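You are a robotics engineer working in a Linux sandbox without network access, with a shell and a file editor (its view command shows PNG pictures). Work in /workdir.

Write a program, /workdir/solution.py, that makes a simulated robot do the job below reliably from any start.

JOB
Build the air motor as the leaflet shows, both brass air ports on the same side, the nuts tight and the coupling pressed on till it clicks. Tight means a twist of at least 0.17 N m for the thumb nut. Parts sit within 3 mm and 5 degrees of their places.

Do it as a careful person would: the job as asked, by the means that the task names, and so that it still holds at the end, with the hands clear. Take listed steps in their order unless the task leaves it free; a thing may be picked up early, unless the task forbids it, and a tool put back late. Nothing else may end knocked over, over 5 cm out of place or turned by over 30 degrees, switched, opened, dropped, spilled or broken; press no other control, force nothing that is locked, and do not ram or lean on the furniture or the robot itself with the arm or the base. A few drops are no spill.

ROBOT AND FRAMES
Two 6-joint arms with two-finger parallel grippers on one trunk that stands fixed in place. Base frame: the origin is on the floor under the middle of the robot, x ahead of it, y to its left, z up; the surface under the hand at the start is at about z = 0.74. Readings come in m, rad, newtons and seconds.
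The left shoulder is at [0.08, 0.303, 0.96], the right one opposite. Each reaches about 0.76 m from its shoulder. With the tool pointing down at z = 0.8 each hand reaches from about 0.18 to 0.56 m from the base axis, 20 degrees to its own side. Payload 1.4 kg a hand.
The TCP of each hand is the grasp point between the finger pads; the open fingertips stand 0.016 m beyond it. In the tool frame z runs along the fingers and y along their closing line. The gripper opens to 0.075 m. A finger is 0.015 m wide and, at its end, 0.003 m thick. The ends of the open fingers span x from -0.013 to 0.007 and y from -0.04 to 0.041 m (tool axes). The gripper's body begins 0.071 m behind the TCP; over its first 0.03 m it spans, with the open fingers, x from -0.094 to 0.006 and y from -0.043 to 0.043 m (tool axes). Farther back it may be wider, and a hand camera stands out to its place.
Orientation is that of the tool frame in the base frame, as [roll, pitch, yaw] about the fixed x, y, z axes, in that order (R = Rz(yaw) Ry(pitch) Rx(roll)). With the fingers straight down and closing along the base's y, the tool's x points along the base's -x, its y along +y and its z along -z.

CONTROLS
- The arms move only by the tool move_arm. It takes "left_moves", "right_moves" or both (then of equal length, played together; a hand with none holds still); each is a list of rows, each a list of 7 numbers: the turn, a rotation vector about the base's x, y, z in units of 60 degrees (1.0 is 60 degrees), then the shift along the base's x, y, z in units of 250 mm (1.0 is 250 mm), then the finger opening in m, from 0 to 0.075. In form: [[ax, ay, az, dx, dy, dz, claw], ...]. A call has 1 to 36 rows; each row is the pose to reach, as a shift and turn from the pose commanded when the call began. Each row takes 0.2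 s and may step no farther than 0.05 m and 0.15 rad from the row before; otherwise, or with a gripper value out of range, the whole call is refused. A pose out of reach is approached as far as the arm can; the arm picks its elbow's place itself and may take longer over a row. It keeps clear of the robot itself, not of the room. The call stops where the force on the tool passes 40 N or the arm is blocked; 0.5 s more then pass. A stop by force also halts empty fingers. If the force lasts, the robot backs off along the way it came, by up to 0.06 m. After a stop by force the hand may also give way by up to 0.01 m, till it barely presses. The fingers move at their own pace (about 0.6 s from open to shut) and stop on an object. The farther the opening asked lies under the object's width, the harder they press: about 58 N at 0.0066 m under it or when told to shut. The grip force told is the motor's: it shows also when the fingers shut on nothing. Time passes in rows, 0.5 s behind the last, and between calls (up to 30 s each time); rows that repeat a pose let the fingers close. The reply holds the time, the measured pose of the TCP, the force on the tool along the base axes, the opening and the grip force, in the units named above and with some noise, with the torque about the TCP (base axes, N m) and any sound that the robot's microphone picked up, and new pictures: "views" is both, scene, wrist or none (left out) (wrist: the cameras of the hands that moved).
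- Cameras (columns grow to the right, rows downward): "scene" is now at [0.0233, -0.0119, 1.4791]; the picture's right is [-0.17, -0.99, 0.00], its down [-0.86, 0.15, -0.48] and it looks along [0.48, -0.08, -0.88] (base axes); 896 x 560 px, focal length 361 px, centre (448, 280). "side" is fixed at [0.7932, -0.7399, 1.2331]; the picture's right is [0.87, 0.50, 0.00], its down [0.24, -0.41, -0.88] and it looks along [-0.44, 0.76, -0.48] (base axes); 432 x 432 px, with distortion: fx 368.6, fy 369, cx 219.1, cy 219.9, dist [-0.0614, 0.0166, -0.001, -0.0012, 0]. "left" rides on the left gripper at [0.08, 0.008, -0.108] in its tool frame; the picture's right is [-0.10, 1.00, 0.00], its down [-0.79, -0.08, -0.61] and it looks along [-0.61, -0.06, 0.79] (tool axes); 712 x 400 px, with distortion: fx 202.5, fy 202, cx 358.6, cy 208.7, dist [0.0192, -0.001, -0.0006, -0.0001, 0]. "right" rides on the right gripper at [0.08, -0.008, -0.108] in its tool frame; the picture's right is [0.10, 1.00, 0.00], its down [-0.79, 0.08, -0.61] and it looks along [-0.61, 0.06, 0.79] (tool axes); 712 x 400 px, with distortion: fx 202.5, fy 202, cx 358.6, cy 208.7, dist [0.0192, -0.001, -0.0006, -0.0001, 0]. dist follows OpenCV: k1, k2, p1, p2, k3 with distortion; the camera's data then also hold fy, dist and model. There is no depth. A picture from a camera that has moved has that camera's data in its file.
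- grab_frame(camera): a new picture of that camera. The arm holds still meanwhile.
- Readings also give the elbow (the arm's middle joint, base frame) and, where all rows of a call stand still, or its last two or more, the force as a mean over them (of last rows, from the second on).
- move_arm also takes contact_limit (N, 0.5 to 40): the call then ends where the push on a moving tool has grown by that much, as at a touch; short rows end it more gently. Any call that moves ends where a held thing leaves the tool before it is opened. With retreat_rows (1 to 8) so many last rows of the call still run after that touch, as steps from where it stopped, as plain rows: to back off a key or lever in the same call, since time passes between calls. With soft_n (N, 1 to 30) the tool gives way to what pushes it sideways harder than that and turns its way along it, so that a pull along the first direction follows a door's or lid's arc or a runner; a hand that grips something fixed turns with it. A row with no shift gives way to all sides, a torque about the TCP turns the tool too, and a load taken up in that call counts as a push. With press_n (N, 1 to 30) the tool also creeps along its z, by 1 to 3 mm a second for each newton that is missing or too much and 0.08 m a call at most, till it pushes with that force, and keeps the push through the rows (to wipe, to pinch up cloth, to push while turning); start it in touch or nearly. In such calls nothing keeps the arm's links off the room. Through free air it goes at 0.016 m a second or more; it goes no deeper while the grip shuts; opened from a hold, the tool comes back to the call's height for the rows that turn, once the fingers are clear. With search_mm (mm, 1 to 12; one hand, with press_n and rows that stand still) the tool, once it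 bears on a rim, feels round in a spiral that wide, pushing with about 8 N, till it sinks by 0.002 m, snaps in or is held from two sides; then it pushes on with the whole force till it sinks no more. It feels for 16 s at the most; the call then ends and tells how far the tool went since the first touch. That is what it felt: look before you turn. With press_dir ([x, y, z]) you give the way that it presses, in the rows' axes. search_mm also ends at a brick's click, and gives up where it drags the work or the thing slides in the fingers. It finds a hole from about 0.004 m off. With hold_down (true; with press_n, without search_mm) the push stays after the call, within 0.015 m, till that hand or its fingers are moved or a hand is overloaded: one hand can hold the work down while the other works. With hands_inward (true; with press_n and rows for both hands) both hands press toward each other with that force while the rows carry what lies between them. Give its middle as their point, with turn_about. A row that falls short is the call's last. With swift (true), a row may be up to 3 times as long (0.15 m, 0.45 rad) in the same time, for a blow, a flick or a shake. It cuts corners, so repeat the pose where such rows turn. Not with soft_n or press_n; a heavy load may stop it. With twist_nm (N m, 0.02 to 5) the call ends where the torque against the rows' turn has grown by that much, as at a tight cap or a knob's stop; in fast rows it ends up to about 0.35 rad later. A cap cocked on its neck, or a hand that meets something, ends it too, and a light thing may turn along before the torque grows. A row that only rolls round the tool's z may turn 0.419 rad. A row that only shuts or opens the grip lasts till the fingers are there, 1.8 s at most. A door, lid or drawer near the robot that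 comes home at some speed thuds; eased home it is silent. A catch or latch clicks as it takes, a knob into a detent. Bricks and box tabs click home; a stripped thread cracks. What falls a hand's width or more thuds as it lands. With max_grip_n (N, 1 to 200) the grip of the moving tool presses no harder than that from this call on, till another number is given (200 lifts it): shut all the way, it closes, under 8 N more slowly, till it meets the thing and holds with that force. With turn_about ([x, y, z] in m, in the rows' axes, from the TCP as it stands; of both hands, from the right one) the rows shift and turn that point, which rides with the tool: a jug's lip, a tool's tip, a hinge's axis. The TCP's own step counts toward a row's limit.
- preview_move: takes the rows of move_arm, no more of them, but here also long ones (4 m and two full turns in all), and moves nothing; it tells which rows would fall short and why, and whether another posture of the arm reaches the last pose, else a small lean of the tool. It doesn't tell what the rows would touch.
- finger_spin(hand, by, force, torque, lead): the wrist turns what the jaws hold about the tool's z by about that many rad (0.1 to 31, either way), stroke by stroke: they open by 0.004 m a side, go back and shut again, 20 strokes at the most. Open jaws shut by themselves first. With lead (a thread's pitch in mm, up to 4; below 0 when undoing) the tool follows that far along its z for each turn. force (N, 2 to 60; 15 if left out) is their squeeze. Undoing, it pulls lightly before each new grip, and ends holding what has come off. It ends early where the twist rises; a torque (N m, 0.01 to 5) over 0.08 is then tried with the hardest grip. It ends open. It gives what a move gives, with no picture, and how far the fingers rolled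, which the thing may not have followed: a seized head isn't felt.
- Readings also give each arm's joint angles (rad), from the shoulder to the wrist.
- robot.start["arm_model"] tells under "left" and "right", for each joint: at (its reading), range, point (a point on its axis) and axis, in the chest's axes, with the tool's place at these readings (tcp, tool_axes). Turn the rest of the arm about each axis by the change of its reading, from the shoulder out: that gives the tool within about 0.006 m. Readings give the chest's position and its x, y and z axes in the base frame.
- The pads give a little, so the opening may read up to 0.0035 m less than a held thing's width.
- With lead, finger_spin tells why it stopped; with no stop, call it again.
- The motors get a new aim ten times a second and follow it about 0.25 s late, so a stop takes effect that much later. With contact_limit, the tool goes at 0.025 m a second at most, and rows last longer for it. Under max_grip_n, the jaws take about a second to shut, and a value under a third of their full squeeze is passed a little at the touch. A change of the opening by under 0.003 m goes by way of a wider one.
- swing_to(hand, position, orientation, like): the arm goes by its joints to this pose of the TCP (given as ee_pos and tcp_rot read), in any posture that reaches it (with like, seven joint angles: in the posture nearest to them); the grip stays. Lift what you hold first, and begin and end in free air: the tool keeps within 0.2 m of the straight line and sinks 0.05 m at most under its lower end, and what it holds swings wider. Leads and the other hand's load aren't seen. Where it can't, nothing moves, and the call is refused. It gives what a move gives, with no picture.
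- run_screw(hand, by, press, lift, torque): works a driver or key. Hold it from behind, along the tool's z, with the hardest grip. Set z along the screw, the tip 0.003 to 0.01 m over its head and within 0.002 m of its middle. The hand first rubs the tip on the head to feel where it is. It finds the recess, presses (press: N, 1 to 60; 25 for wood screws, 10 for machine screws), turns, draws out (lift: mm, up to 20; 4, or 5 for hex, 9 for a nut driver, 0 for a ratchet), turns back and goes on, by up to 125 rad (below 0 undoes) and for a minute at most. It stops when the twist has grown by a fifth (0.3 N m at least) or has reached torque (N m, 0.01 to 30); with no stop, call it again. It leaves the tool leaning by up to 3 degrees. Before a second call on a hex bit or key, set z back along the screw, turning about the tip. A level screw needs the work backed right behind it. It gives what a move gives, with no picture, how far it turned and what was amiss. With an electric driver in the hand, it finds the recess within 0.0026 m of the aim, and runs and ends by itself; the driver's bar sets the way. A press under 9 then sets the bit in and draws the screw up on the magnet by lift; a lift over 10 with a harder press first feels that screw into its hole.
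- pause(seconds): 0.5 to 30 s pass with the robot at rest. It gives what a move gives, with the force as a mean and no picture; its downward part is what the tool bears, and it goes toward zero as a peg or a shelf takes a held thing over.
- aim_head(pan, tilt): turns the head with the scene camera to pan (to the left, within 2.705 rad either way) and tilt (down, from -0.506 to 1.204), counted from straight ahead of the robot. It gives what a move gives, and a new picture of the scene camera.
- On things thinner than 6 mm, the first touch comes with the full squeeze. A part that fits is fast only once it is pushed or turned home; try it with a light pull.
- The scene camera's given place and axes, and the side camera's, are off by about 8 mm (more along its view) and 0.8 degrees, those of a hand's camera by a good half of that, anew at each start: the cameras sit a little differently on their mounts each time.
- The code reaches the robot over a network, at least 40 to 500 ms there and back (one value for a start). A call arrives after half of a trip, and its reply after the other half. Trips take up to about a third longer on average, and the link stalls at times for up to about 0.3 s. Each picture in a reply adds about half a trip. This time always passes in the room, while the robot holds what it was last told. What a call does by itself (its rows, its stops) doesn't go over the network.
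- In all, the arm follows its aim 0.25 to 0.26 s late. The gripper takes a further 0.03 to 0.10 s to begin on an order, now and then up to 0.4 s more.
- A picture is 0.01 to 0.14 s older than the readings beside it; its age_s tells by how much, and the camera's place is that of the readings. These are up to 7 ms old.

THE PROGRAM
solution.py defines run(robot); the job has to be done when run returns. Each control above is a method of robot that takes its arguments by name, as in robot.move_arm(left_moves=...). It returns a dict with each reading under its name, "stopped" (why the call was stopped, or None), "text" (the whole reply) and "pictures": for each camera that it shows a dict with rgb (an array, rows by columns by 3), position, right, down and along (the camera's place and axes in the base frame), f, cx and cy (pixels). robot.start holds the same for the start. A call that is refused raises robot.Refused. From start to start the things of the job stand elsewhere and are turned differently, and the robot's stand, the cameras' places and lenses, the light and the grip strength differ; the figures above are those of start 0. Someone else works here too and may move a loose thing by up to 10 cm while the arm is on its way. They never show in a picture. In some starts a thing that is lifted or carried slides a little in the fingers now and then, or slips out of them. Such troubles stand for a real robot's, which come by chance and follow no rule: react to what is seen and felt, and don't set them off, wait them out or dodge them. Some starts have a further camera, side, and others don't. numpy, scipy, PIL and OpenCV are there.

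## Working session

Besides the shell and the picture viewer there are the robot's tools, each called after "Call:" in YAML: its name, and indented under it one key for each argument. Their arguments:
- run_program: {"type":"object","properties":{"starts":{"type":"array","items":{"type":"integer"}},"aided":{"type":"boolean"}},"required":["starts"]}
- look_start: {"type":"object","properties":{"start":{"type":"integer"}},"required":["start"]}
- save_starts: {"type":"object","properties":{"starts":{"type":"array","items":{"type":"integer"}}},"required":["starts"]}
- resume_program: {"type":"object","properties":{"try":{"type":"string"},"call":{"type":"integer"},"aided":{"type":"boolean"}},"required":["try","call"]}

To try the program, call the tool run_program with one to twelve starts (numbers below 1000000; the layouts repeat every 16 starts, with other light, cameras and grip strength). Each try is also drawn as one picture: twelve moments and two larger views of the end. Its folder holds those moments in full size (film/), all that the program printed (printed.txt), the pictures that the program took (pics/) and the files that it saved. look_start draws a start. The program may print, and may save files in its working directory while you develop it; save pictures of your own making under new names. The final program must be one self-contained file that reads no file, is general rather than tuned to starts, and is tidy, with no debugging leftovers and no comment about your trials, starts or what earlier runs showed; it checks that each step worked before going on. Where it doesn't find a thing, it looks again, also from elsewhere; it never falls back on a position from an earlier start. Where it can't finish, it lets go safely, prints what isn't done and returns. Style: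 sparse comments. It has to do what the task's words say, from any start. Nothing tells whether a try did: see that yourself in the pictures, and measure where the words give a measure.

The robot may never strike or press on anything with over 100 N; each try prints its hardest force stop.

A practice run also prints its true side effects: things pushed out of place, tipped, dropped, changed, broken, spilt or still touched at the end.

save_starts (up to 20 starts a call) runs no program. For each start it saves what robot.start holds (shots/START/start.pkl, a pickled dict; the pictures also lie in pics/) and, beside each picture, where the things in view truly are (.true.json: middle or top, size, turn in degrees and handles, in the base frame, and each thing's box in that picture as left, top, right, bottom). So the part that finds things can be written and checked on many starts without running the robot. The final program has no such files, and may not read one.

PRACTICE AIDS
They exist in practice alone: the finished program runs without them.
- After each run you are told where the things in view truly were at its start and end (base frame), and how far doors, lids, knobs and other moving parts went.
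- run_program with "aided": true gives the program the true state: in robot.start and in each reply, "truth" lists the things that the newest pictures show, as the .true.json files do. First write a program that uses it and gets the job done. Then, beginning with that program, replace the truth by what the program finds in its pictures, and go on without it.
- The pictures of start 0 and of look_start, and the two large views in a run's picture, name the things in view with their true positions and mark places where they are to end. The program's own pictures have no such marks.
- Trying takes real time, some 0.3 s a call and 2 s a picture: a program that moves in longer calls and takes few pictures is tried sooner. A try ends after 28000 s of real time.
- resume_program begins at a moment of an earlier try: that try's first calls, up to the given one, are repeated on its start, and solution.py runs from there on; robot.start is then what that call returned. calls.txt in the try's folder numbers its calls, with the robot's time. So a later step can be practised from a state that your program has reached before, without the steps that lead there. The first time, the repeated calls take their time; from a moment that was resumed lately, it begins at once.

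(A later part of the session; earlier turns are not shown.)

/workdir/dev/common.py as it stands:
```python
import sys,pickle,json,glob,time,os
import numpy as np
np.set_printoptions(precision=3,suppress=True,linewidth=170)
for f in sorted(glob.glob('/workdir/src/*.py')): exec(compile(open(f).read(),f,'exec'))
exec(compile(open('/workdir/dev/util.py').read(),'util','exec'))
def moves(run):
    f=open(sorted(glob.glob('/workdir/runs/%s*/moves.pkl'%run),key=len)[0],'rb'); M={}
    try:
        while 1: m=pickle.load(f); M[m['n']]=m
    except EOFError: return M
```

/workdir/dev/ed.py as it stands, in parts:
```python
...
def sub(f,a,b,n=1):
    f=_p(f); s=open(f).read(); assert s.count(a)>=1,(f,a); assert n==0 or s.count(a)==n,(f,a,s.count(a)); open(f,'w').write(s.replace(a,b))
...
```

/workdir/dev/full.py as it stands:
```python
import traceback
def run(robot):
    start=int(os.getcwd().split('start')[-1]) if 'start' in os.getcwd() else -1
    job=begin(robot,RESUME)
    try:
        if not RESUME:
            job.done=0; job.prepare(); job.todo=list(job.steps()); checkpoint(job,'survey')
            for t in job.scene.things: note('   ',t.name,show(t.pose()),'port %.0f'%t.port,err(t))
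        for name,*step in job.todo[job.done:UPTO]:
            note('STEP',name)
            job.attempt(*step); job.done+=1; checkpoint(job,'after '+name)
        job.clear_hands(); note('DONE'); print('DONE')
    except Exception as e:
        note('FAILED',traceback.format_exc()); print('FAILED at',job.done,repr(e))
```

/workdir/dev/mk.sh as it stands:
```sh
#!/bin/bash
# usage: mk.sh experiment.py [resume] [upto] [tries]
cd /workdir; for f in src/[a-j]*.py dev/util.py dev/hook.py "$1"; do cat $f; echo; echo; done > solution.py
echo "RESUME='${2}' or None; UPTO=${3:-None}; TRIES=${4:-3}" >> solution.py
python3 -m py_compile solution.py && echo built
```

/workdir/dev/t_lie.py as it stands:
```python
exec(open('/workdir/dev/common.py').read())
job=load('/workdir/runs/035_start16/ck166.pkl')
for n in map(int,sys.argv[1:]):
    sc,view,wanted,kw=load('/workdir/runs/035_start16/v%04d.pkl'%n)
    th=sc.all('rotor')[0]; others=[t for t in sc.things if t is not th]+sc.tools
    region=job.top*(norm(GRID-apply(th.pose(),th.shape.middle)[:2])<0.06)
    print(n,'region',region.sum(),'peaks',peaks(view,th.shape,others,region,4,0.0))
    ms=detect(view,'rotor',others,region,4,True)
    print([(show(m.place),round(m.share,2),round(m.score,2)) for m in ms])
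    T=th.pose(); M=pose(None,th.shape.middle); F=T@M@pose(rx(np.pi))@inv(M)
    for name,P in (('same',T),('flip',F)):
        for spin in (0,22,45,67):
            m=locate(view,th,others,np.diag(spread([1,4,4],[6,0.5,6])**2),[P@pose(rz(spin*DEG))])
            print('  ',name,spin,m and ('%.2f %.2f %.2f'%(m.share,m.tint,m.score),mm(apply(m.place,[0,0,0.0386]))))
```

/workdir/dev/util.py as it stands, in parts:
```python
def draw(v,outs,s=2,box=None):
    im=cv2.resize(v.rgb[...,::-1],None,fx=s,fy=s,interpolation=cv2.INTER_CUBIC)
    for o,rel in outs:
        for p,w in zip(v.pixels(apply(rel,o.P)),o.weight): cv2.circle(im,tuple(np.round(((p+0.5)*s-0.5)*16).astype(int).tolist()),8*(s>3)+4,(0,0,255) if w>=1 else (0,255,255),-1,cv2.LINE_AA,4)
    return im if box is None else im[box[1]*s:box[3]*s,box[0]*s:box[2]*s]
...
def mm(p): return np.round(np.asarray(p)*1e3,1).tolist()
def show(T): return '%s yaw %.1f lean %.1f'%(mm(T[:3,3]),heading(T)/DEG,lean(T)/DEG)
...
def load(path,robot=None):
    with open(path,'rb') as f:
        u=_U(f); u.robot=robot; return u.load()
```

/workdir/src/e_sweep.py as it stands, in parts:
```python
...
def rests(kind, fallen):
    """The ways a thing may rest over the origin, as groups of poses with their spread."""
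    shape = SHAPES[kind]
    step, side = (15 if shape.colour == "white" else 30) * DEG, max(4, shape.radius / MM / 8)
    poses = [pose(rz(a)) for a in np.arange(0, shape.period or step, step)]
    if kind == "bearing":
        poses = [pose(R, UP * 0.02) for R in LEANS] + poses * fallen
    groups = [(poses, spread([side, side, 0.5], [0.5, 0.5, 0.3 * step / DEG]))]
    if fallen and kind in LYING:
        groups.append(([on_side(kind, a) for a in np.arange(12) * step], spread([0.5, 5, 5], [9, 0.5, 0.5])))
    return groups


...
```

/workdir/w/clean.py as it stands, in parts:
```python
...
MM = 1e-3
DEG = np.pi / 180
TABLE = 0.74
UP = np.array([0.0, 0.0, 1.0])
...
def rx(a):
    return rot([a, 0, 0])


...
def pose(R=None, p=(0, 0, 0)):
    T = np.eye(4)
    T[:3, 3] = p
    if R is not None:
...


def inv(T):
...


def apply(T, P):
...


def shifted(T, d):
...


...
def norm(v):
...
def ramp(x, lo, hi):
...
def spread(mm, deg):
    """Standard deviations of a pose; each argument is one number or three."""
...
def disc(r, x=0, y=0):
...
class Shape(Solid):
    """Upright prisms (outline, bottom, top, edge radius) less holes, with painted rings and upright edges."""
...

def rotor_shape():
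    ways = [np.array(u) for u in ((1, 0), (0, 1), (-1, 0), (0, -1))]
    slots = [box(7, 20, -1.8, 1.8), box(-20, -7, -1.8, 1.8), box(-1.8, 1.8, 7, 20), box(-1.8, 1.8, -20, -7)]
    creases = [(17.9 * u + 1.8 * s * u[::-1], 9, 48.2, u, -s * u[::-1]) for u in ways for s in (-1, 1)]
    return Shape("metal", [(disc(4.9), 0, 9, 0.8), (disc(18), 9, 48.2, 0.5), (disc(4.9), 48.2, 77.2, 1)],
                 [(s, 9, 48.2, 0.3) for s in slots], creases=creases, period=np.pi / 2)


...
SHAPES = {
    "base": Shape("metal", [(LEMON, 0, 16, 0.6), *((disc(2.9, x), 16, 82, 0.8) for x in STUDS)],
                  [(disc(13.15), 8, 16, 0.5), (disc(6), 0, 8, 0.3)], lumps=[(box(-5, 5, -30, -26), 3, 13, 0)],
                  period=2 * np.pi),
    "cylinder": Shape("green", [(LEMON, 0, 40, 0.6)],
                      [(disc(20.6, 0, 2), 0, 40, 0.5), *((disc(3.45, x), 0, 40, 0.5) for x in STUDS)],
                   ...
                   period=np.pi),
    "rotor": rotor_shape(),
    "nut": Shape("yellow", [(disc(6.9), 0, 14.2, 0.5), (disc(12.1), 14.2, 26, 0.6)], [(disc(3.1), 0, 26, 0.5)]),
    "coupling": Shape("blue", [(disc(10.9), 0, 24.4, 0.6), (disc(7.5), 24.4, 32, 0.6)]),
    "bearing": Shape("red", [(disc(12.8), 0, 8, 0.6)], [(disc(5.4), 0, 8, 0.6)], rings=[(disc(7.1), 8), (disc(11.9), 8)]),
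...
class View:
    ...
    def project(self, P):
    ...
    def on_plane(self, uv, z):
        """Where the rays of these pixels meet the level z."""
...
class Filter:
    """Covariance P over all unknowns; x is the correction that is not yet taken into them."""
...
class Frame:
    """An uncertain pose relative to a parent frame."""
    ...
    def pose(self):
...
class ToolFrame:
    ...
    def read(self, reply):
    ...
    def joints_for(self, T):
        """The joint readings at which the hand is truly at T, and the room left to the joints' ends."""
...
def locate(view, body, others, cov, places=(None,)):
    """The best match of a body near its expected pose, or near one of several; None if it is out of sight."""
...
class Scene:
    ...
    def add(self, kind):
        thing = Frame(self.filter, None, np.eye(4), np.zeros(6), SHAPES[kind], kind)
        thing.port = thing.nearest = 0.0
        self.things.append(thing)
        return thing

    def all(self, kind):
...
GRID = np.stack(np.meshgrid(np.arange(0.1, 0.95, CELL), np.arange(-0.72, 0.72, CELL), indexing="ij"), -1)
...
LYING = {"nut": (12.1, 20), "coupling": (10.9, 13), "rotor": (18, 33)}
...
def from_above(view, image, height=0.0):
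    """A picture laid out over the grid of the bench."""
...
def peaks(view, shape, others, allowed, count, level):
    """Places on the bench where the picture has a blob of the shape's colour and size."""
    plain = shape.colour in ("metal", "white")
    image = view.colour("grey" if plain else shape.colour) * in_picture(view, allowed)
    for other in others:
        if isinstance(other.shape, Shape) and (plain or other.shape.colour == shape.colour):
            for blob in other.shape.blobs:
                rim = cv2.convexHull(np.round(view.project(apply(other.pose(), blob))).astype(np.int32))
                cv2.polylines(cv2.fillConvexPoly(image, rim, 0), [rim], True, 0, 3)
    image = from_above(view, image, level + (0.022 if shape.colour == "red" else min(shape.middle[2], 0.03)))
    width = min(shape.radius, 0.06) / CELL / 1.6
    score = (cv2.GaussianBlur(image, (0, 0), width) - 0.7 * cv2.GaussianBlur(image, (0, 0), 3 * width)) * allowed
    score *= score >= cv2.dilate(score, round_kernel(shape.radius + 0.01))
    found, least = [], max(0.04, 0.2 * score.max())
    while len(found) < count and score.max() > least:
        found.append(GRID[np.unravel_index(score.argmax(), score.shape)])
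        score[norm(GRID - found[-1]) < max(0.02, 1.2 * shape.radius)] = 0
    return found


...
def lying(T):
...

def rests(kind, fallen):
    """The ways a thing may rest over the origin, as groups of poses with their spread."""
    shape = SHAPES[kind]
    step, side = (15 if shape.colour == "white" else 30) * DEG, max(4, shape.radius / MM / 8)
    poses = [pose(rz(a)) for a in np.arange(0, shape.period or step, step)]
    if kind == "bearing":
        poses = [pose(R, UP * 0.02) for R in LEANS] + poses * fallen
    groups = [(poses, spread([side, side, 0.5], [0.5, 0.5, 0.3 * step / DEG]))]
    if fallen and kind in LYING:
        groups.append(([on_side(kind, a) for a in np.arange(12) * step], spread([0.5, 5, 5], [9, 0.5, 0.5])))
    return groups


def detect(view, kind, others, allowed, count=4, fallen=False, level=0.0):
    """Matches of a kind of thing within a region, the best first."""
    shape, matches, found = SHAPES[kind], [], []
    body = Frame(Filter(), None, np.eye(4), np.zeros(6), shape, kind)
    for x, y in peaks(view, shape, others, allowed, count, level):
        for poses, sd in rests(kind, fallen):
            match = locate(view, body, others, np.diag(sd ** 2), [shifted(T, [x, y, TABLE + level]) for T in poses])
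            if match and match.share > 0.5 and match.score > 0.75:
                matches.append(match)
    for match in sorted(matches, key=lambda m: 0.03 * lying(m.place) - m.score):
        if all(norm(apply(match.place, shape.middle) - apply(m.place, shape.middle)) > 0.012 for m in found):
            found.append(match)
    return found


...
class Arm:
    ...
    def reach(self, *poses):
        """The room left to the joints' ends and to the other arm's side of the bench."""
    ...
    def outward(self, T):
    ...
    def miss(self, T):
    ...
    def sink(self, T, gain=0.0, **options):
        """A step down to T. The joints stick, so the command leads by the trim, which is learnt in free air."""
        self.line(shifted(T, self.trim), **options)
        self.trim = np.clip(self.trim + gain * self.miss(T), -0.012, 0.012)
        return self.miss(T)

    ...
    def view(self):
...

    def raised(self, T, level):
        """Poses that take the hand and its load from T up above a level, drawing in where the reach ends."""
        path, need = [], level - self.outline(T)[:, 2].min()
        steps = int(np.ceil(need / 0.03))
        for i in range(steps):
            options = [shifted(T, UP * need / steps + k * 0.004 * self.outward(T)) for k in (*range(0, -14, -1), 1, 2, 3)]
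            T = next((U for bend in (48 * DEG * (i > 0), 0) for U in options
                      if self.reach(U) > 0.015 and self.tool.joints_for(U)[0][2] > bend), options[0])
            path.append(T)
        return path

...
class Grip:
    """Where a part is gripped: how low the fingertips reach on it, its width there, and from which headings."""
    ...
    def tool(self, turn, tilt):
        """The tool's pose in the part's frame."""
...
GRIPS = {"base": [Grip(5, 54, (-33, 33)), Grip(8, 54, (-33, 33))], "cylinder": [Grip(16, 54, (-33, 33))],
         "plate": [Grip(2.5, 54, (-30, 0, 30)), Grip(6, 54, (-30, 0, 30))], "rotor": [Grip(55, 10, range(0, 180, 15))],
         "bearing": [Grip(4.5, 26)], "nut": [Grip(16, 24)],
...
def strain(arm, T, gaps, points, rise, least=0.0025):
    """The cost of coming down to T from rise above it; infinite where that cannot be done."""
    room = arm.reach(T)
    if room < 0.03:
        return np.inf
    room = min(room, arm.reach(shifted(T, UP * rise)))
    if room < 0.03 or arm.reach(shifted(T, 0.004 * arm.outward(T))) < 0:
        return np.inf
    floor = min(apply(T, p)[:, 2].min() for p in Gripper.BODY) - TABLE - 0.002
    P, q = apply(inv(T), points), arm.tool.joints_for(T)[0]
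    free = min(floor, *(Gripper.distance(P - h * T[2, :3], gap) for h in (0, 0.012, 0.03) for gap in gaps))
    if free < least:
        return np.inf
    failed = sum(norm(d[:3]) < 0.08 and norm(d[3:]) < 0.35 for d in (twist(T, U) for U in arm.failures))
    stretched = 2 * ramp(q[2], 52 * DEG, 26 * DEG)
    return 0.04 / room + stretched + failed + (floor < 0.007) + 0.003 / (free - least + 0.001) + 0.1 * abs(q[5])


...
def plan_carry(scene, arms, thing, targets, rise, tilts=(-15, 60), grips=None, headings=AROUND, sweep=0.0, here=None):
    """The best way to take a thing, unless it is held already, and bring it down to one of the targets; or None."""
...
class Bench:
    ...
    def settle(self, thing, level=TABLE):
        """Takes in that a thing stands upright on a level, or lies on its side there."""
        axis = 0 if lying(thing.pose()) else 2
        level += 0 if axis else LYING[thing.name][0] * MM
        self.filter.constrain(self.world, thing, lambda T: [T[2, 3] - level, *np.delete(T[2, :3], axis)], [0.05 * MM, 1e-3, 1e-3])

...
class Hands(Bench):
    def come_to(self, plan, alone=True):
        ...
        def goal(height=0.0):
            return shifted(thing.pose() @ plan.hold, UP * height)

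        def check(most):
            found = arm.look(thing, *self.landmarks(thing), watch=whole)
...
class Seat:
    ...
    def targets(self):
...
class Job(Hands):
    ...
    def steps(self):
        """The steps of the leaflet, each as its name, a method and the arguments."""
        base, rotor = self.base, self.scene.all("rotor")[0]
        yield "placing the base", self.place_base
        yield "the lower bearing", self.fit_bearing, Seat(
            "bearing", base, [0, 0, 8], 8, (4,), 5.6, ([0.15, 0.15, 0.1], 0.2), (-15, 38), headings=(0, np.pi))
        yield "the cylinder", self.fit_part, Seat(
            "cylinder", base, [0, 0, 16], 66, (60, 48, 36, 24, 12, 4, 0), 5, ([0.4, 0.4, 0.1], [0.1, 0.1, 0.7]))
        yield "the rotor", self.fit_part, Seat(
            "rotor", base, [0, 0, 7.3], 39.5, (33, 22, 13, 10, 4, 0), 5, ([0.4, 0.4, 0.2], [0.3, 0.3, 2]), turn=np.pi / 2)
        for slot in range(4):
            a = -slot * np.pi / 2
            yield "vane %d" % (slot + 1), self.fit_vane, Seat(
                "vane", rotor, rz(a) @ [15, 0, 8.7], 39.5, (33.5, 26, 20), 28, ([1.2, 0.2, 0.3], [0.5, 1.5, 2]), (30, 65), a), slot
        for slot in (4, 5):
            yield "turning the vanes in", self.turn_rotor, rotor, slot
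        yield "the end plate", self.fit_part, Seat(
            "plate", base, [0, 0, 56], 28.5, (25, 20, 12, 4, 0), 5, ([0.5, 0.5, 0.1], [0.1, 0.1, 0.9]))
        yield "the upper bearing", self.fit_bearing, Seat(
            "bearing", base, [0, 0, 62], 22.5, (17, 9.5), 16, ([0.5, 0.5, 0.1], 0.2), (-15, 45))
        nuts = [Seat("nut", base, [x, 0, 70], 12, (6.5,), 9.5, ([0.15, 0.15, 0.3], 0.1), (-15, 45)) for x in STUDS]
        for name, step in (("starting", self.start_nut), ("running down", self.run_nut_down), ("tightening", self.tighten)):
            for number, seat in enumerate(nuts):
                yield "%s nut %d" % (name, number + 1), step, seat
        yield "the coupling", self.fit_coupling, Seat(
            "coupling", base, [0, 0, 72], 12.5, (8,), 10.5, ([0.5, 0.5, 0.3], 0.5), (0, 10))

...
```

```bash
cd /workdir && cat dev/ed.py && cat > w/e1.py <<'EOF'
exec(open('/workdir/dev/ed.py').read())
sub('f_arm','''        self.trim = np.clip(self.trim + gain * self.miss(T), -0.012, 0.012)''','''        self.trim = np.clip(self.trim + np.clip(gain * self.miss(T), -0.005, 0.005), -0.012, 0.012)''')
sub('f_arm','''    def raised(self, T, level):''','''    def above(self, T, height):
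        """A pose higher up. A nearly straight arm misses its aim, so it is drawn in as it rises."""
        q = self.tool.joints_for(T)[0]
        straight = 1 if q is None else ramp(q[2], 55 * DEG, 40 * DEG)
        return shifted(T, height * (UP - 0.4 * straight * self.outward(T)))

    def raised(self, T, level):''')
sub('f_arm','''            options = [shifted(T, UP * need / steps + k * 0.004 * self.outward(T)) for k in (*range(0, -14, -1), 1, 2, 3)]''',
'''            options = [shifted(self.above(T, need / steps), k * 0.004 * self.outward(T)) for k in (*range(0, -14, -1), 1, 2, 3)]''')
sub('i_hands','''            return shifted(thing.pose() @ plan.hold, UP * height)

        def check''','''            return arm.above(thing.pose() @ plan.hold, height)

        def check''')
sub('g_grasp','''    room = min(room, arm.reach(shifted(T, UP * rise)))''','''    room = min(room, arm.reach(arm.above(T, rise)))''')
sub('g_grasp','''    stretched = 2 * ramp(q[2], 52 * DEG, 26 * DEG)''','''    stretched = 2 * ramp(q[2], 52 * DEG, 26 * DEG) + 3 * ramp(q[2], 36 * DEG, 26 * DEG)''')
sub('g_grasp','''[Grip(55, 10, range(0, 180, 15))]''','''[Grip(55, 10, range(0, 180, 15), room=36)]''')
sub('j_job','''([0.4, 0.4, 0.2], [0.3, 0.3, 2]), turn=np.pi / 2)''','''([0.4, 0.4, 0.2], [0.3, 0.3, 2]), (-15, 45), np.pi / 2)''')
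sub('b_shapes','''def rotor_shape():''','''ROTOR = [(disc(4.9), 0, 9, 0.8), (disc(18), 9, 48.2, 0.5), (disc(4.9), 48.2, 77.2, 1)]


def rotor_shape():''')
sub('b_shapes','''    return Shape("metal", [(disc(4.9), 0, 9, 0.8), (disc(18), 9, 48.2, 0.5), (disc(4.9), 48.2, 77.2, 1)],
                 [(s, 9, 48.2, 0.3) for s in slots], creases=creases, period=np.pi / 2)''','''    return Shape("metal", ROTOR, [(s, 9, 48.2, 0.3) for s in slots], creases=creases, period=np.pi / 2)''')
sub('b_shapes','''    "rotor": rotor_shape(),
''','''    "rotor": rotor_shape(),
    "lying rotor": Shape("metal", ROTOR),
''')
sub('e_sweep','''def rests(kind, fallen):''','''def shape_at(kind, T):
    """A rotor that lies may have rolled, so its slots are left out."""
    return SHAPES["lying rotor" if kind == "rotor" and lying(T) else kind]


def rests(kind, fallen):''')
sub('e_sweep','''    image = from_above(view, image, level + (0.022 if shape.colour == "red" else min(shape.middle[2], 0.03)))
''','''    level += 0.022 if shape.colour == "red" else min(shape.middle[2], 0.03)
    image = from_above(view, image, level)
''')
sub('e_sweep','''        found.append(GRID[np.unravel_index(score.argmax(), score.shape)])
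        score[norm(GRID - found[-1]) < max(0.02, 1.2 * shape.radius)] = 0''','''        found.append(np.r_[GRID[np.unravel_index(score.argmax(), score.shape)], TABLE + level])
        score[norm(GRID - found[-1][:2]) < max(0.02, 1.2 * shape.radius)] = 0''')
sub('e_sweep','''    body = Frame(Filter(), None, np.eye(4), np.zeros(6), shape, kind)
    for x, y in peaks(view, shape, others, allowed, count, level):
        for poses, sd in rests(kind, fallen):
''','''    for point in peaks(view, shape, others, allowed, count, level):
        for poses, sd in rests(kind, fallen):
            body = Frame(Filter(), None, np.eye(4), np.zeros(6), shape_at(kind, poses[0]), kind)
            x, y, _ = view.on_plane(view.project(point), TABLE + LYING[kind][0] * MM) if lying(poses[0]) else point
''')
sub('h_bench','''        thing.nearest = 0.0

    def survey''','''        thing.shape, thing.nearest = shape_at(thing.name, T), 0.0

    def survey''')
sub('h_bench','''        axis = 0 if lying(thing.pose()) else 2
''','''        thing.shape, axis = shape_at(thing.name, thing.pose()), 0 if lying(thing.pose()) else 2
''')
EOF
python3 w/e1.py && python3 dev/t_lie.py 159 161 164 175 191 2>&1 | grep -v "same\|flip"; cat > w/t.py <<'EOF'
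exec(open('/workdir/dev/common.py').read())
job=load('/workdir/runs/035_start16/ck138.pkl')
seat=[s for s in job.steps() if s[0]=='the rotor'][0][2]
th=job.scene.all('rotor')[0]
p=plan_carry(job.scene,job.arms,th,seat.targets(),seat.rise,seat.tilts)
print(p.cost,p.arm.side,show(th.pose()@p.hold),show(p.target@p.hold),p.arm.tool.joints_for(th.pose()@p.hold)[0]/DEG,p.arm.tool.joints_for(p.arm.above(th.pose()@p.hold,0.02))[0]/DEG)
EOF
python3 w/t.py
```

```text
def _p(f): return '/workdir/'+(f if '.' in f else 'src/'+f+'.py')
def sub(f,a,b,n=1):
    f=_p(f); s=open(f).read(); assert s.count(a)>=1,(f,a); assert n==0 or s.count(a)==n,(f,a,s.count(a)); open(f,'w').write(s.replace(a,b))
def cut(f,a,b,new):
    f=_p(f); s=open(f).read(); i=s.index(a); j=s.index(b,i) if b else len(s); open(f,'w').write(s[:i]+new+s[j:])
159 region 706 peaks [array([0.684, 0.228, 0.769])]
[]
161 region 701 peaks [array([0.672, 0.228, 0.769])]
[('[656.0, 224.1, 757.8] yaw 179.8 lean 90.2', np.float64(0.54), np.float64(0.77))]
164 region 702 peaks [array([0.648, 0.224, 0.769])]
[]
175 region 702 peaks [array([0.684, 0.228, 0.769])]
[]
191 region 701 peaks [array([0.684, 0.228, 0.769])]
[]
1.498315596442969 left [639.1, 224.5, 809.8] yaw 179.5 lean 141.7 [341.1, 7.8, 817.4] yaw 74.6 lean 142.0 [-7.752 59.518 60.74  26.207  3.957  3.772] [-7.758 58.025 58.932 29.509  3.961  3.777]
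```

```bash
cd /workdir && cat > dev/t_lie.py <<'EOF'
exec(open('/workdir/dev/common.py').read())
job=load('/workdir/runs/035_start16/ck166.pkl'); ims=[]
for n in map(int,sys.argv[1:]):
    sc,view,wanted,kw=load('/workdir/runs/035_start16/v%04d.pkl'%n)
    th=sc.all('rotor')[0]; others=[t for t in sc.things if t is not th]+sc.tools; th.shape=SHAPES['lying rotor']
    region=job.top*(norm(GRID-apply(th.pose(),th.shape.middle)[:2])<0.06)
    ms=detect(view,'rotor',others,region,4,True)
    print(n,[(show(m.place),round(m.share,2),round(m.score,2)) for m in ms])
    T=th.pose(); M=pose(None,th.shape.middle); F=T@M@pose(rx(np.pi))@inv(M)
    for name,P in (('same',T),('flip',F)):
        m=locate(view,th,others,np.diag(spread([1,4,4],[6,0.5,0.5])**2),[P])
        print('  ',name,m and ('%.2f %.2f %.2f'%(m.share,m.tint,m.score),mm(apply(m.place,[0,0,0.0386]))))
        if name=='same':
            c=view.project(apply(m.place,th.shape.middle)).astype(int); b=(c[0]-45,max(0,c[1]-45),c[0]+45,max(0,c[1]-45)+90)
            ims.append(np.vstack([draw(view,[],4,b),draw(view,[(m.outline,m.rel)],4,b)]))
cv2.imwrite('/workdir/w/a.png',np.hstack(ims))
EOF
python3 dev/t_lie.py 159 161 164 193
```

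```text
159 []
   same ('0.59 0.54 0.86', [693.1, 227.2, 757.8])
   flip ('0.45 0.46 0.68', [673.1, 226.0, 757.7])
161 [('[656.0, 224.1, 757.8] yaw 179.8 lean 90.2', np.float64(0.54), np.float64(0.77))]
   same ('0.58 0.49 0.82', [694.3, 225.7, 757.7])
   flip ('0.49 0.45 0.71', [673.8, 224.6, 757.7])
164 []
   same ('0.59 0.54 0.85', [697.1, 226.7, 758.2])
   flip ('0.42 0.49 0.66', [674.5, 225.4, 758.4])
193 [('[656.5, 225.0, 757.9] yaw -178.2 lean 90.3', np.float64(0.6), np.float64(0.83))]
   same ('0.65 0.55 0.92', [694.2, 226.9, 758.2])
   flip ('0.52 0.46 0.74', [674.2, 225.8, 758.1])
```

View /workdir/w/a.png

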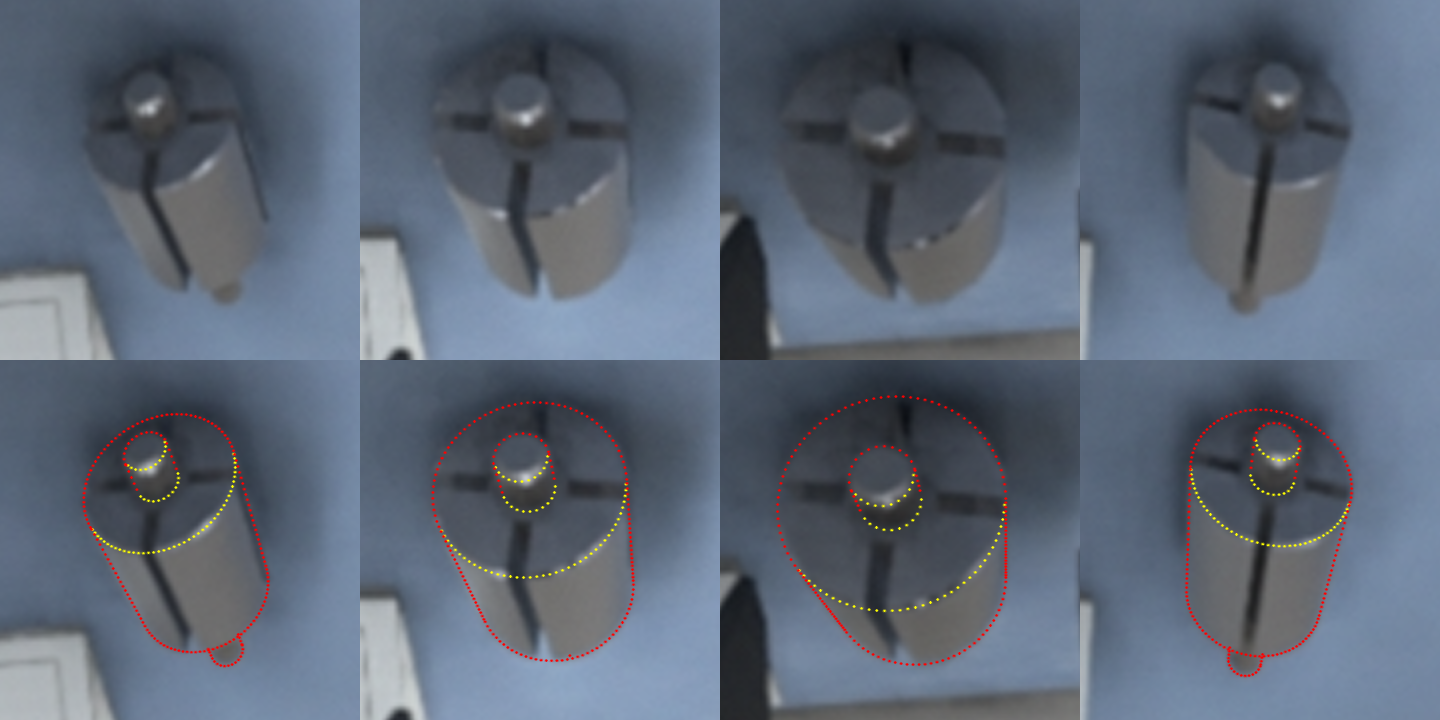

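```bash
cd /workdir && sed -i 's/spread(\[0.5, 5, 5\], \[9, 0.5, 0.5\])/spread([0.5, 8, 8], [9, 0.5, 0.5])/' src/e_sweep.py && python3 dev/t_lie.py 159 161 175 191 | grep -v "same\|flip"; for r in 19 23; do echo == $r; grep -v " look \|CHECKPOINT\|tight \|stroke\|closed\|   [a-z]* \[.*port" runs/035_start$r/dev.log | sed 's/read-cmd.*//' | cut -c1-150 | awk '{$1="";print}' | grep -v "lower\|PICK\|rotor \[" | tr '\n' ';' | cut -c1-7000; echo; done
```

```text
159 [('[655.0, 225.4, 758.0] yaw -177.9 lean 90.5', np.float64(0.57), np.float64(0.81))]
161 [('[655.8, 223.9, 757.8] yaw 177.0 lean 90.2', np.float64(0.57), np.float64(0.8))]
175 []
191 []
== 19
 68.1 bearing [578.5, 193.9, 766.0] yaw -0.0 lean 3.0; 77.7 bearing [572.9, 256.6, 761.9] yaw 3.0 lean 28.4; 77.7 bearing rack [578.6, 247.0, 740.0] yaw -0.2 lean 0.2 port 0; 77.7 vane rack [572.0, -165.1, 740.0] yaw -0.3 lean 0.1 port 0; 77.7 STEP placing the base; 90.3 at grip [0.4, -0.9, 0.9]; 109.0 set down [0.1, 1.6, -0.7]; 127.5 at grip [-0.0, -0.1, 0.2]; 144.6 lined up [0.3, -0.4, 0.5]; 151.0 wiggle 2.0 [-0.5, 0.0, 5.7]; 155.8 wiggle 4.0 [-1.0, 0.4, 5.7]; 162.9 lined up [0.5, -0.3, 1.6]; 169.3 wiggle 2.0 [0.4, -0.6, 5.5]; 180.0 press [1.8, -0.0, 0.3]; 183.5 INSPECT bearing True [0.0, 0.1, -1.1] yaw 0.1 lean 4.4; 183.5 STEP the cylinder; 203.0 at grip [0.4, 0.5, -1.2]; 219.3 lined up [-0.2, -0.3, -0.3]; 234.2 home -0.6; 238.0 INSPECT cylinder True [0.2, -0.1, 0.2] yaw -0.4 lean 0.4; 238.0 STEP the rotor; 255.2 at grip [-0.3, -0.0, 0.2]; 273.1 lined up [-0.2, 0.1, -0.4]; 286.3 wiggle 2.0 [-0.2, 1.4, 7.8]; 291.1 wiggle 4.0 [-0.4, 1.0, 8.0]; 298.9 lined up [-0.1, 0.6, 0.1]; 305.1 wiggle 2.0 [3.4, -2.3, 24.5]; 311.1 wiggle 2.0 [1.9, -2.3, 16.3]; 318.3 wiggle 2.0 [-0.1, -1.6, 3.5]; 325.6 wiggle 2.0 [0.1, -0.5, -1.0]; 326.8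 home -1.2; 330.5 INSPECT rotor True [-0.1, -0.1, -0.0] yaw 0.3 lean 0.6; 330.5 STEP vane 1; 351.0 at grip [-0.9, 0.1, -0.3]; 367.4 lined up [0.7, 0.2, -0.3]; 376.4 INSPECT vane True [-0.0, -0.0, 2.0] yaw -0.1 lean 0.9; 376.4 STEP vane 2; 376.4 TURN 89.19291031075282 left; 397.2 at grip [0.5, -0.7, 0.8]; 424.5 at grip [-0.6, -0.7, -0.3]; 441.6 lined up [0.2, -0.9, -0.1]; 448.2 wiggle 2.0 [-2.5, -1.8, 39.2]; 453.0 wiggle 4.0 [-3.3, -2.1, 39.1]; 460.4 lined up [-0.1, 0.3, -0.2]; 469.5 INSPECT vane True [-0.1, 0.0, 0.3] yaw 0.3 lean 0.4; 469.5 STEP vane 3; 469.5 TURN 92.1597055436779 left; 490.0 at grip [0.5, 0.0, 0.3]; 517.2 at grip [-0.2, -0.2, -0.4]; 534.6 lined up [-0.4, -1.0, -0.4]; 541.2 wiggle 2.0 [-1.9, -1.9, 39.6]; 546.1 wiggle 4.0 [-2.7, -2.4, 39.7]; 553.4 lined up [0.4, 0.8, 0.7]; 562.1 INSPECT vane True [-0.1, -0.0, 2.5] yaw -0.0 lean 0.6; 562.1 STEP vane 4; 562.1 TURN 90.55430777085172 left; 583.3 at grip [-0.0, 0.2, -0.6]; 610.5 at grip [0.4, 0.8, 0.4]; 627.4 lined up [0.2, 0.3, 1.0]; 636.2 INSPECT vane True [-0.2, 0.0, 1.3] yaw -0.3 lean 0.9; 636.2 STEP turning the vanes in; 636.2 TURN 90.45665191840138 left; 655.6 at grip [0.1, 0.1, 0.0]; 665.0 STEP turning the vanes in; 665.0 TURN 90.86344151905135 left; 680.1 at grip [0.9, 0.7, -1.3]; 688.5 at grip [1.5, 0.1, -0.7]; 698.0 STEP the end plate; 716.3 at grip [0.6, 0.6, 0.3]; 735.9 lined up [0.4, 0.2, 0.6]; 745.4 home -0.9; 748.9 INSPECT plate True [0.5, 0.1, 0.1] yaw 0.1 lean 0.4; 748.9 STEP the upper bearing; 768.6 at grip [-0.1, -0.5, -0.6]; 788.0 lined up [-0.1, 0.1, 0.3]; 801.6 press [0.0, 0.7, -0.4]; 805.2 INSPECT bearing True [-0.3, 0.2, -0.2] yaw -0.0 lean 2.2; 805.2 STEP starting nut 1; 823.7 at grip [-0.4, 0.4, -1.3]; 840.0 lined up [-0.4, -0.8, -0.3]; 846.5 INSPECT nut True [-0.0, -0.0, 6.1] yaw 0.0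 lean 0.2; 846.5 STEP starting nut 2; 858.9 at grip [0.5, -0.3, 0.6]; 875.6 lined up [1.0, 0.8, 1.3]; 882.2 INSPECT nut True [0.0, -0.0, 6.3] yaw 0.0 lean 0.5; 882.2 STEP running down nut 1; 893.9 at grip [0.6, 0.3, 0.1]; 1090.6 STEP running down nut 2; 1103.6 at grip [-0.5, 0.2, -0.0]; 1285.2 STEP tightening nut 1; 1285.2 HOLD [338.4, -13.8, 795.5] yaw 90.6 lean 120.0; 1306.6 at grip [0.3, 0.7, 0.1]; 1323.5 at grip [0.5, -0.2, -0.3]; 1369.4 <move_arm> ['stopped in row 7 (right hand): the torque grew by the amount asked; the commanded pose is now the measured one']; 1393.1 <move_arm> ['stopped in row 3 (right hand): the torque grew by the amount asked; the commanded pose is now the measured one']; 1411.4 <move_arm> ['stopped in row 3 (right hand): the torque grew by the amount asked; the commanded pose is now the measured one']; 1430.6 <move_arm> ['stopped in row 3 (right hand): the torque grew by the amount asked; the commanded pose is now the measured one']; 1449.3 <move_arm> ['stopped in row 3 (right hand): the torque grew by the amount asked; the commanded pose is now the measured one']; 1468.4 <move_arm> ['stopped in row 3 (right hand): the torque grew by the amount asked; the commanded pose is now the measured one']; 1481.7 INSPECT nut True [-0.0, -0.0, 0.4] yaw -0.0 lean 0.4; 1499.4 STEP tightening nut 2; 1499.4 HOLD [335.0, -37.7, 795.5] yaw -105.8 lean 120.0; 1515.5 at grip [1.9, 0.3, -0.3]; 1536.1 at grip [1.2, -0.0, 1.2]; 1607.9 <move_arm> ['stopped in row 6 (left hand): the torque grew by the amount asked; the commanded pose is now the measured one']; 1631.1 <move_arm> ['stopped in row 4 (left hand): the torque grew by the amount asked; the commanded pose is now the measured one']; 1653.0 <move_arm> ['stopped in row 3 (left hand): the torque grew by the amount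 asked; the commanded pose is now the measured one']; 1675.5 <move_arm> ['stopped in row 3 (left hand): the torque grew by the amount asked; the commanded pose is now the measured one']; 1705.1 INSPECT nut True [0.0, 0.0, -0.1] yaw 0.0 lean 0.4; 1722.2 STEP the coupling; 1722.2 RELAY; 1734.7 MOVED coupling coupling [0.9, -1.9, -0.2, -0.0, 0.0, 0.9] 1.24 > 1.22; 1734.7 at grip [0.8, 0.9, 1.8]; 1737.8 MOVED coupling coupling [0.4, 1.9, -0.5, -0.0, 0.0, -1.3] 1.23 > 1.23; 1741.5 at grip [1.5, 0.3, 2.5]; 1748.5 at grip [-1.1, 0.1, 0.3]; 1764.9 set down [0.3, 1.1, 0.5]; 1780.9 at grip [0.2, 0.3, 0.6]; 1798.7 lined up [0.3, -0.3, 0.3]; 1805.1 wiggle 2.0 [0.6, 0.4, 7.9]; 1806.3 push 4 7.1; 1807.5 push 7 4.3; 1808.7 push 10 2.6; 1809.8 <move_arm> ['heard: snap']; 1809.8 push 13 -1.4; 1811.0 push 16 -2.8; 1823.4 DONE;

== 23
 80.6 bearing [528.3, 196.4, 766.0] yaw 0.1 lean 3.0; 91.5 bearing [528.0, 281.1, 756.2] yaw 0.1 lean 4.3; 91.5 bearing rack [528.7, 251.2, 740.0] yaw -0.1 lean 0.2 port 0; 91.5 vane rack [523.0, -160.4, 740.0] yaw -0.0 lean 0.1 port 0; 91.5 STEP placing the base; 107.3 at grip [-0.3, 0.1, -0.8]; 128.3 set down [0.4, -0.9, 0.7]; 148.3 at grip [-0.3, 0.7, -0.6]; 168.1 lined up [-0.4, -0.1, -0.4]; 181.5 press [0.1, 1.2, 0.4]; 185.7 INSPECT bearing True [0.0, 0.2, -0.1] yaw 0.1 lean 4.6; 185.7 STEP the cylinder; 200.4 at grip [1.0, 0.0, -0.3]; 220.7 lined up [-0.3, 0.2, -1.3]; 237.1 home -0.6; 241.3 INSPECT cylinder True [0.3, 0.0, 0.0] yaw -0.3 lean 0.2; 241.3 STEP the rotor; 257.5 at grip [1.1, 0.0, 0.2]; 277.1 lined up [-1.0, -0.5, -0.1]; 289.5 home -0.7; 293.7 INSPECT rotor True [-0.1, 0.0, 0.4] yaw 0.2 lean 0.1; 293.7 STEP vane 1; 316.5 at grip [-1.7, -0.7, -1.2]; 335.0 lined up [0.4, 0.6, -0.4]; 344.8 INSPECT vane True [-0.2, 0.0, 2.6] yaw -0.6 lean 0.5; 344.8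 STEP vane 2; 344.8 TURN 108.6154933504666 left; 368.0 at grip [1.0, -1.2, 2.4]; 377.2 at grip [0.3, -0.3, -0.1]; 407.3 at grip [0.8, -1.2, 1.4]; 416.0 at grip [3.9, 2.7, 3.7]; 424.6 at grip [-0.1, 0.3, 0.1]; 443.6 lined up [0.5, -0.7, -0.2]; 453.9 INSPECT vane True [-0.2, -0.1, 4.6] yaw 0.2 lean 1.1; 453.9 STEP vane 3; 453.9 TURN 91.519138265791 left; 476.7 at grip [0.1, 0.5, -1.0]; 506.7 at grip [1.2, -0.4, -0.2]; 525.9 lined up [1.0, 1.3, 1.1]; 535.5 INSPECT vane True [-0.0, -0.1, 2.3] yaw 0.2 lean 1.5; 535.5 STEP vane 4; 535.5 TURN 89.33336683362353 left; 558.6 at grip [0.8, 0.2, 1.7]; 568.1 at grip [0.4, -0.6, -0.4]; 597.3 at grip [-0.5, -0.8, -0.2]; 617.0 lined up [-0.7, 0.4, -0.1]; 627.0 INSPECT vane True [-0.2, -0.1, 4.7] yaw -0.0 lean 1.3; 627.0 STEP turning the vanes in; 627.0 TURN 69.89671908443005 left; 648.0 at grip [0.1, -0.3, -0.1]; 657.5 STEP turning the vanes in; 657.5 TURN 89.01251959721985 left; 673.1 at grip [1.3, -0.2, 0.4]; 683.1 STEP the end plate; 703.6 at grip [-0.1, 0.3, -0.8]; 723.9 lined up [0.1, 0.9, 0.7]; 736.5 wiggle 2.0 [-0.7, 0.8, 0.5]; 739.4 home -1.0; 743.6 INSPECT plate True [0.2, -0.0, 0.0] yaw -0.5 lean 0.2; 743.6 STEP the upper bearing; 764.9 at grip [2.2, -0.7, 2.0]; 773.8 at grip [2.5, -0.6, 2.2]; 782.7 at grip [0.1, -0.2, -0.1]; 802.2 lined up [-0.6, 0.4, -0.8]; 817.8 press [-0.2, 1.3, 0.0]; 822.0 INSPECT bearing True [-0.1, 0.1, 0.2] yaw -0.0 lean 2.9; 822.0 STEP starting nut 1; 841.8 at grip [0.8, -0.1, -0.5]; 861.6 lined up [-0.2, -0.2, -1.1]; 869.1 INSPECT nut True [-0.0, -0.0, 6.3] yaw 0.0 lean 0.2; 869.1 STEP starting nut 2; 884.1 at grip [2.4, 0.3, 0.9]; 903.0 lined up [-0.1, 0.5, 0.5]; 909.9 wiggle 2.0 [-0.3, 2.4, 4.8]; 915.5 MOVED base plate [-1.3, -1.1, 0.1, -0.0, -0.0, 8.0] 1.19 > 0.91; 915.5 INSPECT nut True [0.1, 0.0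, 6.4] yaw -0.0 lean 0.3; 915.5 STEP running down nut 1; 929.7 at grip [-0.1, -0.4, -1.6]; 939.4 at grip [-0.2, 0.1, -1.1]; 1145.2 STEP running down nut 2; 1159.1 at grip [1.0, -2.2, 1.4]; 1169.2 at grip [-0.8, 0.1, 0.7]; 1356.1 STEP tightening nut 1; 1356.1 HOLD [340.0, 8.9, 795.5] yaw 99.2 lean 119.9; 1373.6 at grip [0.4, -0.6, -0.0]; 1392.8 at grip [-0.0, 0.2, -1.9]; 1402.9 at grip [0.4, 0.9, -2.1]; 1412.9 at grip [0.7, 0.6, -2.0]; 1462.7 <move_arm> ['stopped in row 8 (right hand): the torque grew by the amount asked; the commanded pose is now the measured one']; 1485.0 <move_arm> ['stopped in row 3 (right hand): the torque grew by the amount asked; the commanded pose is now the measured one']; 1499.8 INSPECT nut True [-0.1, 0.0, -0.2] yaw -0.0 lean 0.6; 1520.0 STEP tightening nut 2; 1520.0 HOLD [339.8, -13.6, 795.5] yaw -96.6 lean 120.1; 1535.2 at grip [-0.2, -0.4, 0.5]; 1557.7 at grip [-0.8, -0.6, -0.8]; 1639.0 <move_arm> ['stopped in row 7 (left hand): the torque grew by the amount asked; the commanded pose is now the measured one']; 1664.1 INSPECT nut True [-0.1, -0.1, -0.0] yaw 0.0 lean 0.4; 1683.6 STEP the coupling; 1683.6 RELAY; 1698.0 at grip [1.6, -0.8, 1.4]; 1706.4 at grip [0.8, -0.6, -0.2]; 1723.9 set down [1.0, -0.1, 0.3]; 1741.2 at grip [0.0, 0.8, 0.2]; 1761.3 lined up [0.4, -0.4, -1.5]; 1768.2 wiggle 2.0 [-0.4, -0.3, 7.7]; 1769.5 push 4 7.2; 1770.9 push 7 4.6; 1772.2 push 10 2.9; 1773.5 push 13 1.7; 1774.9 <move_arm> ['heard: snap']; 1774.9 push 16 -2.5; 1776.2 push 19 -3.1; 1789.8 DONE;
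```

```bash
cd /workdir && timeout 500 python3 dev/fake.py runs/035_start16/ck29.pkl 2>&1 | tail -5; dev/mk.sh dev/full.py "" None 6
```

```text
035_start16 ok 25s cpu, 1060s, 553 calls [340.0, 0.0] baR0 beL20 cyR20 roL38 vaR30 vaR30 vaR30 vaR30 plR0 beL0 nuR30 nuR30 coR0 relays 0
built
```

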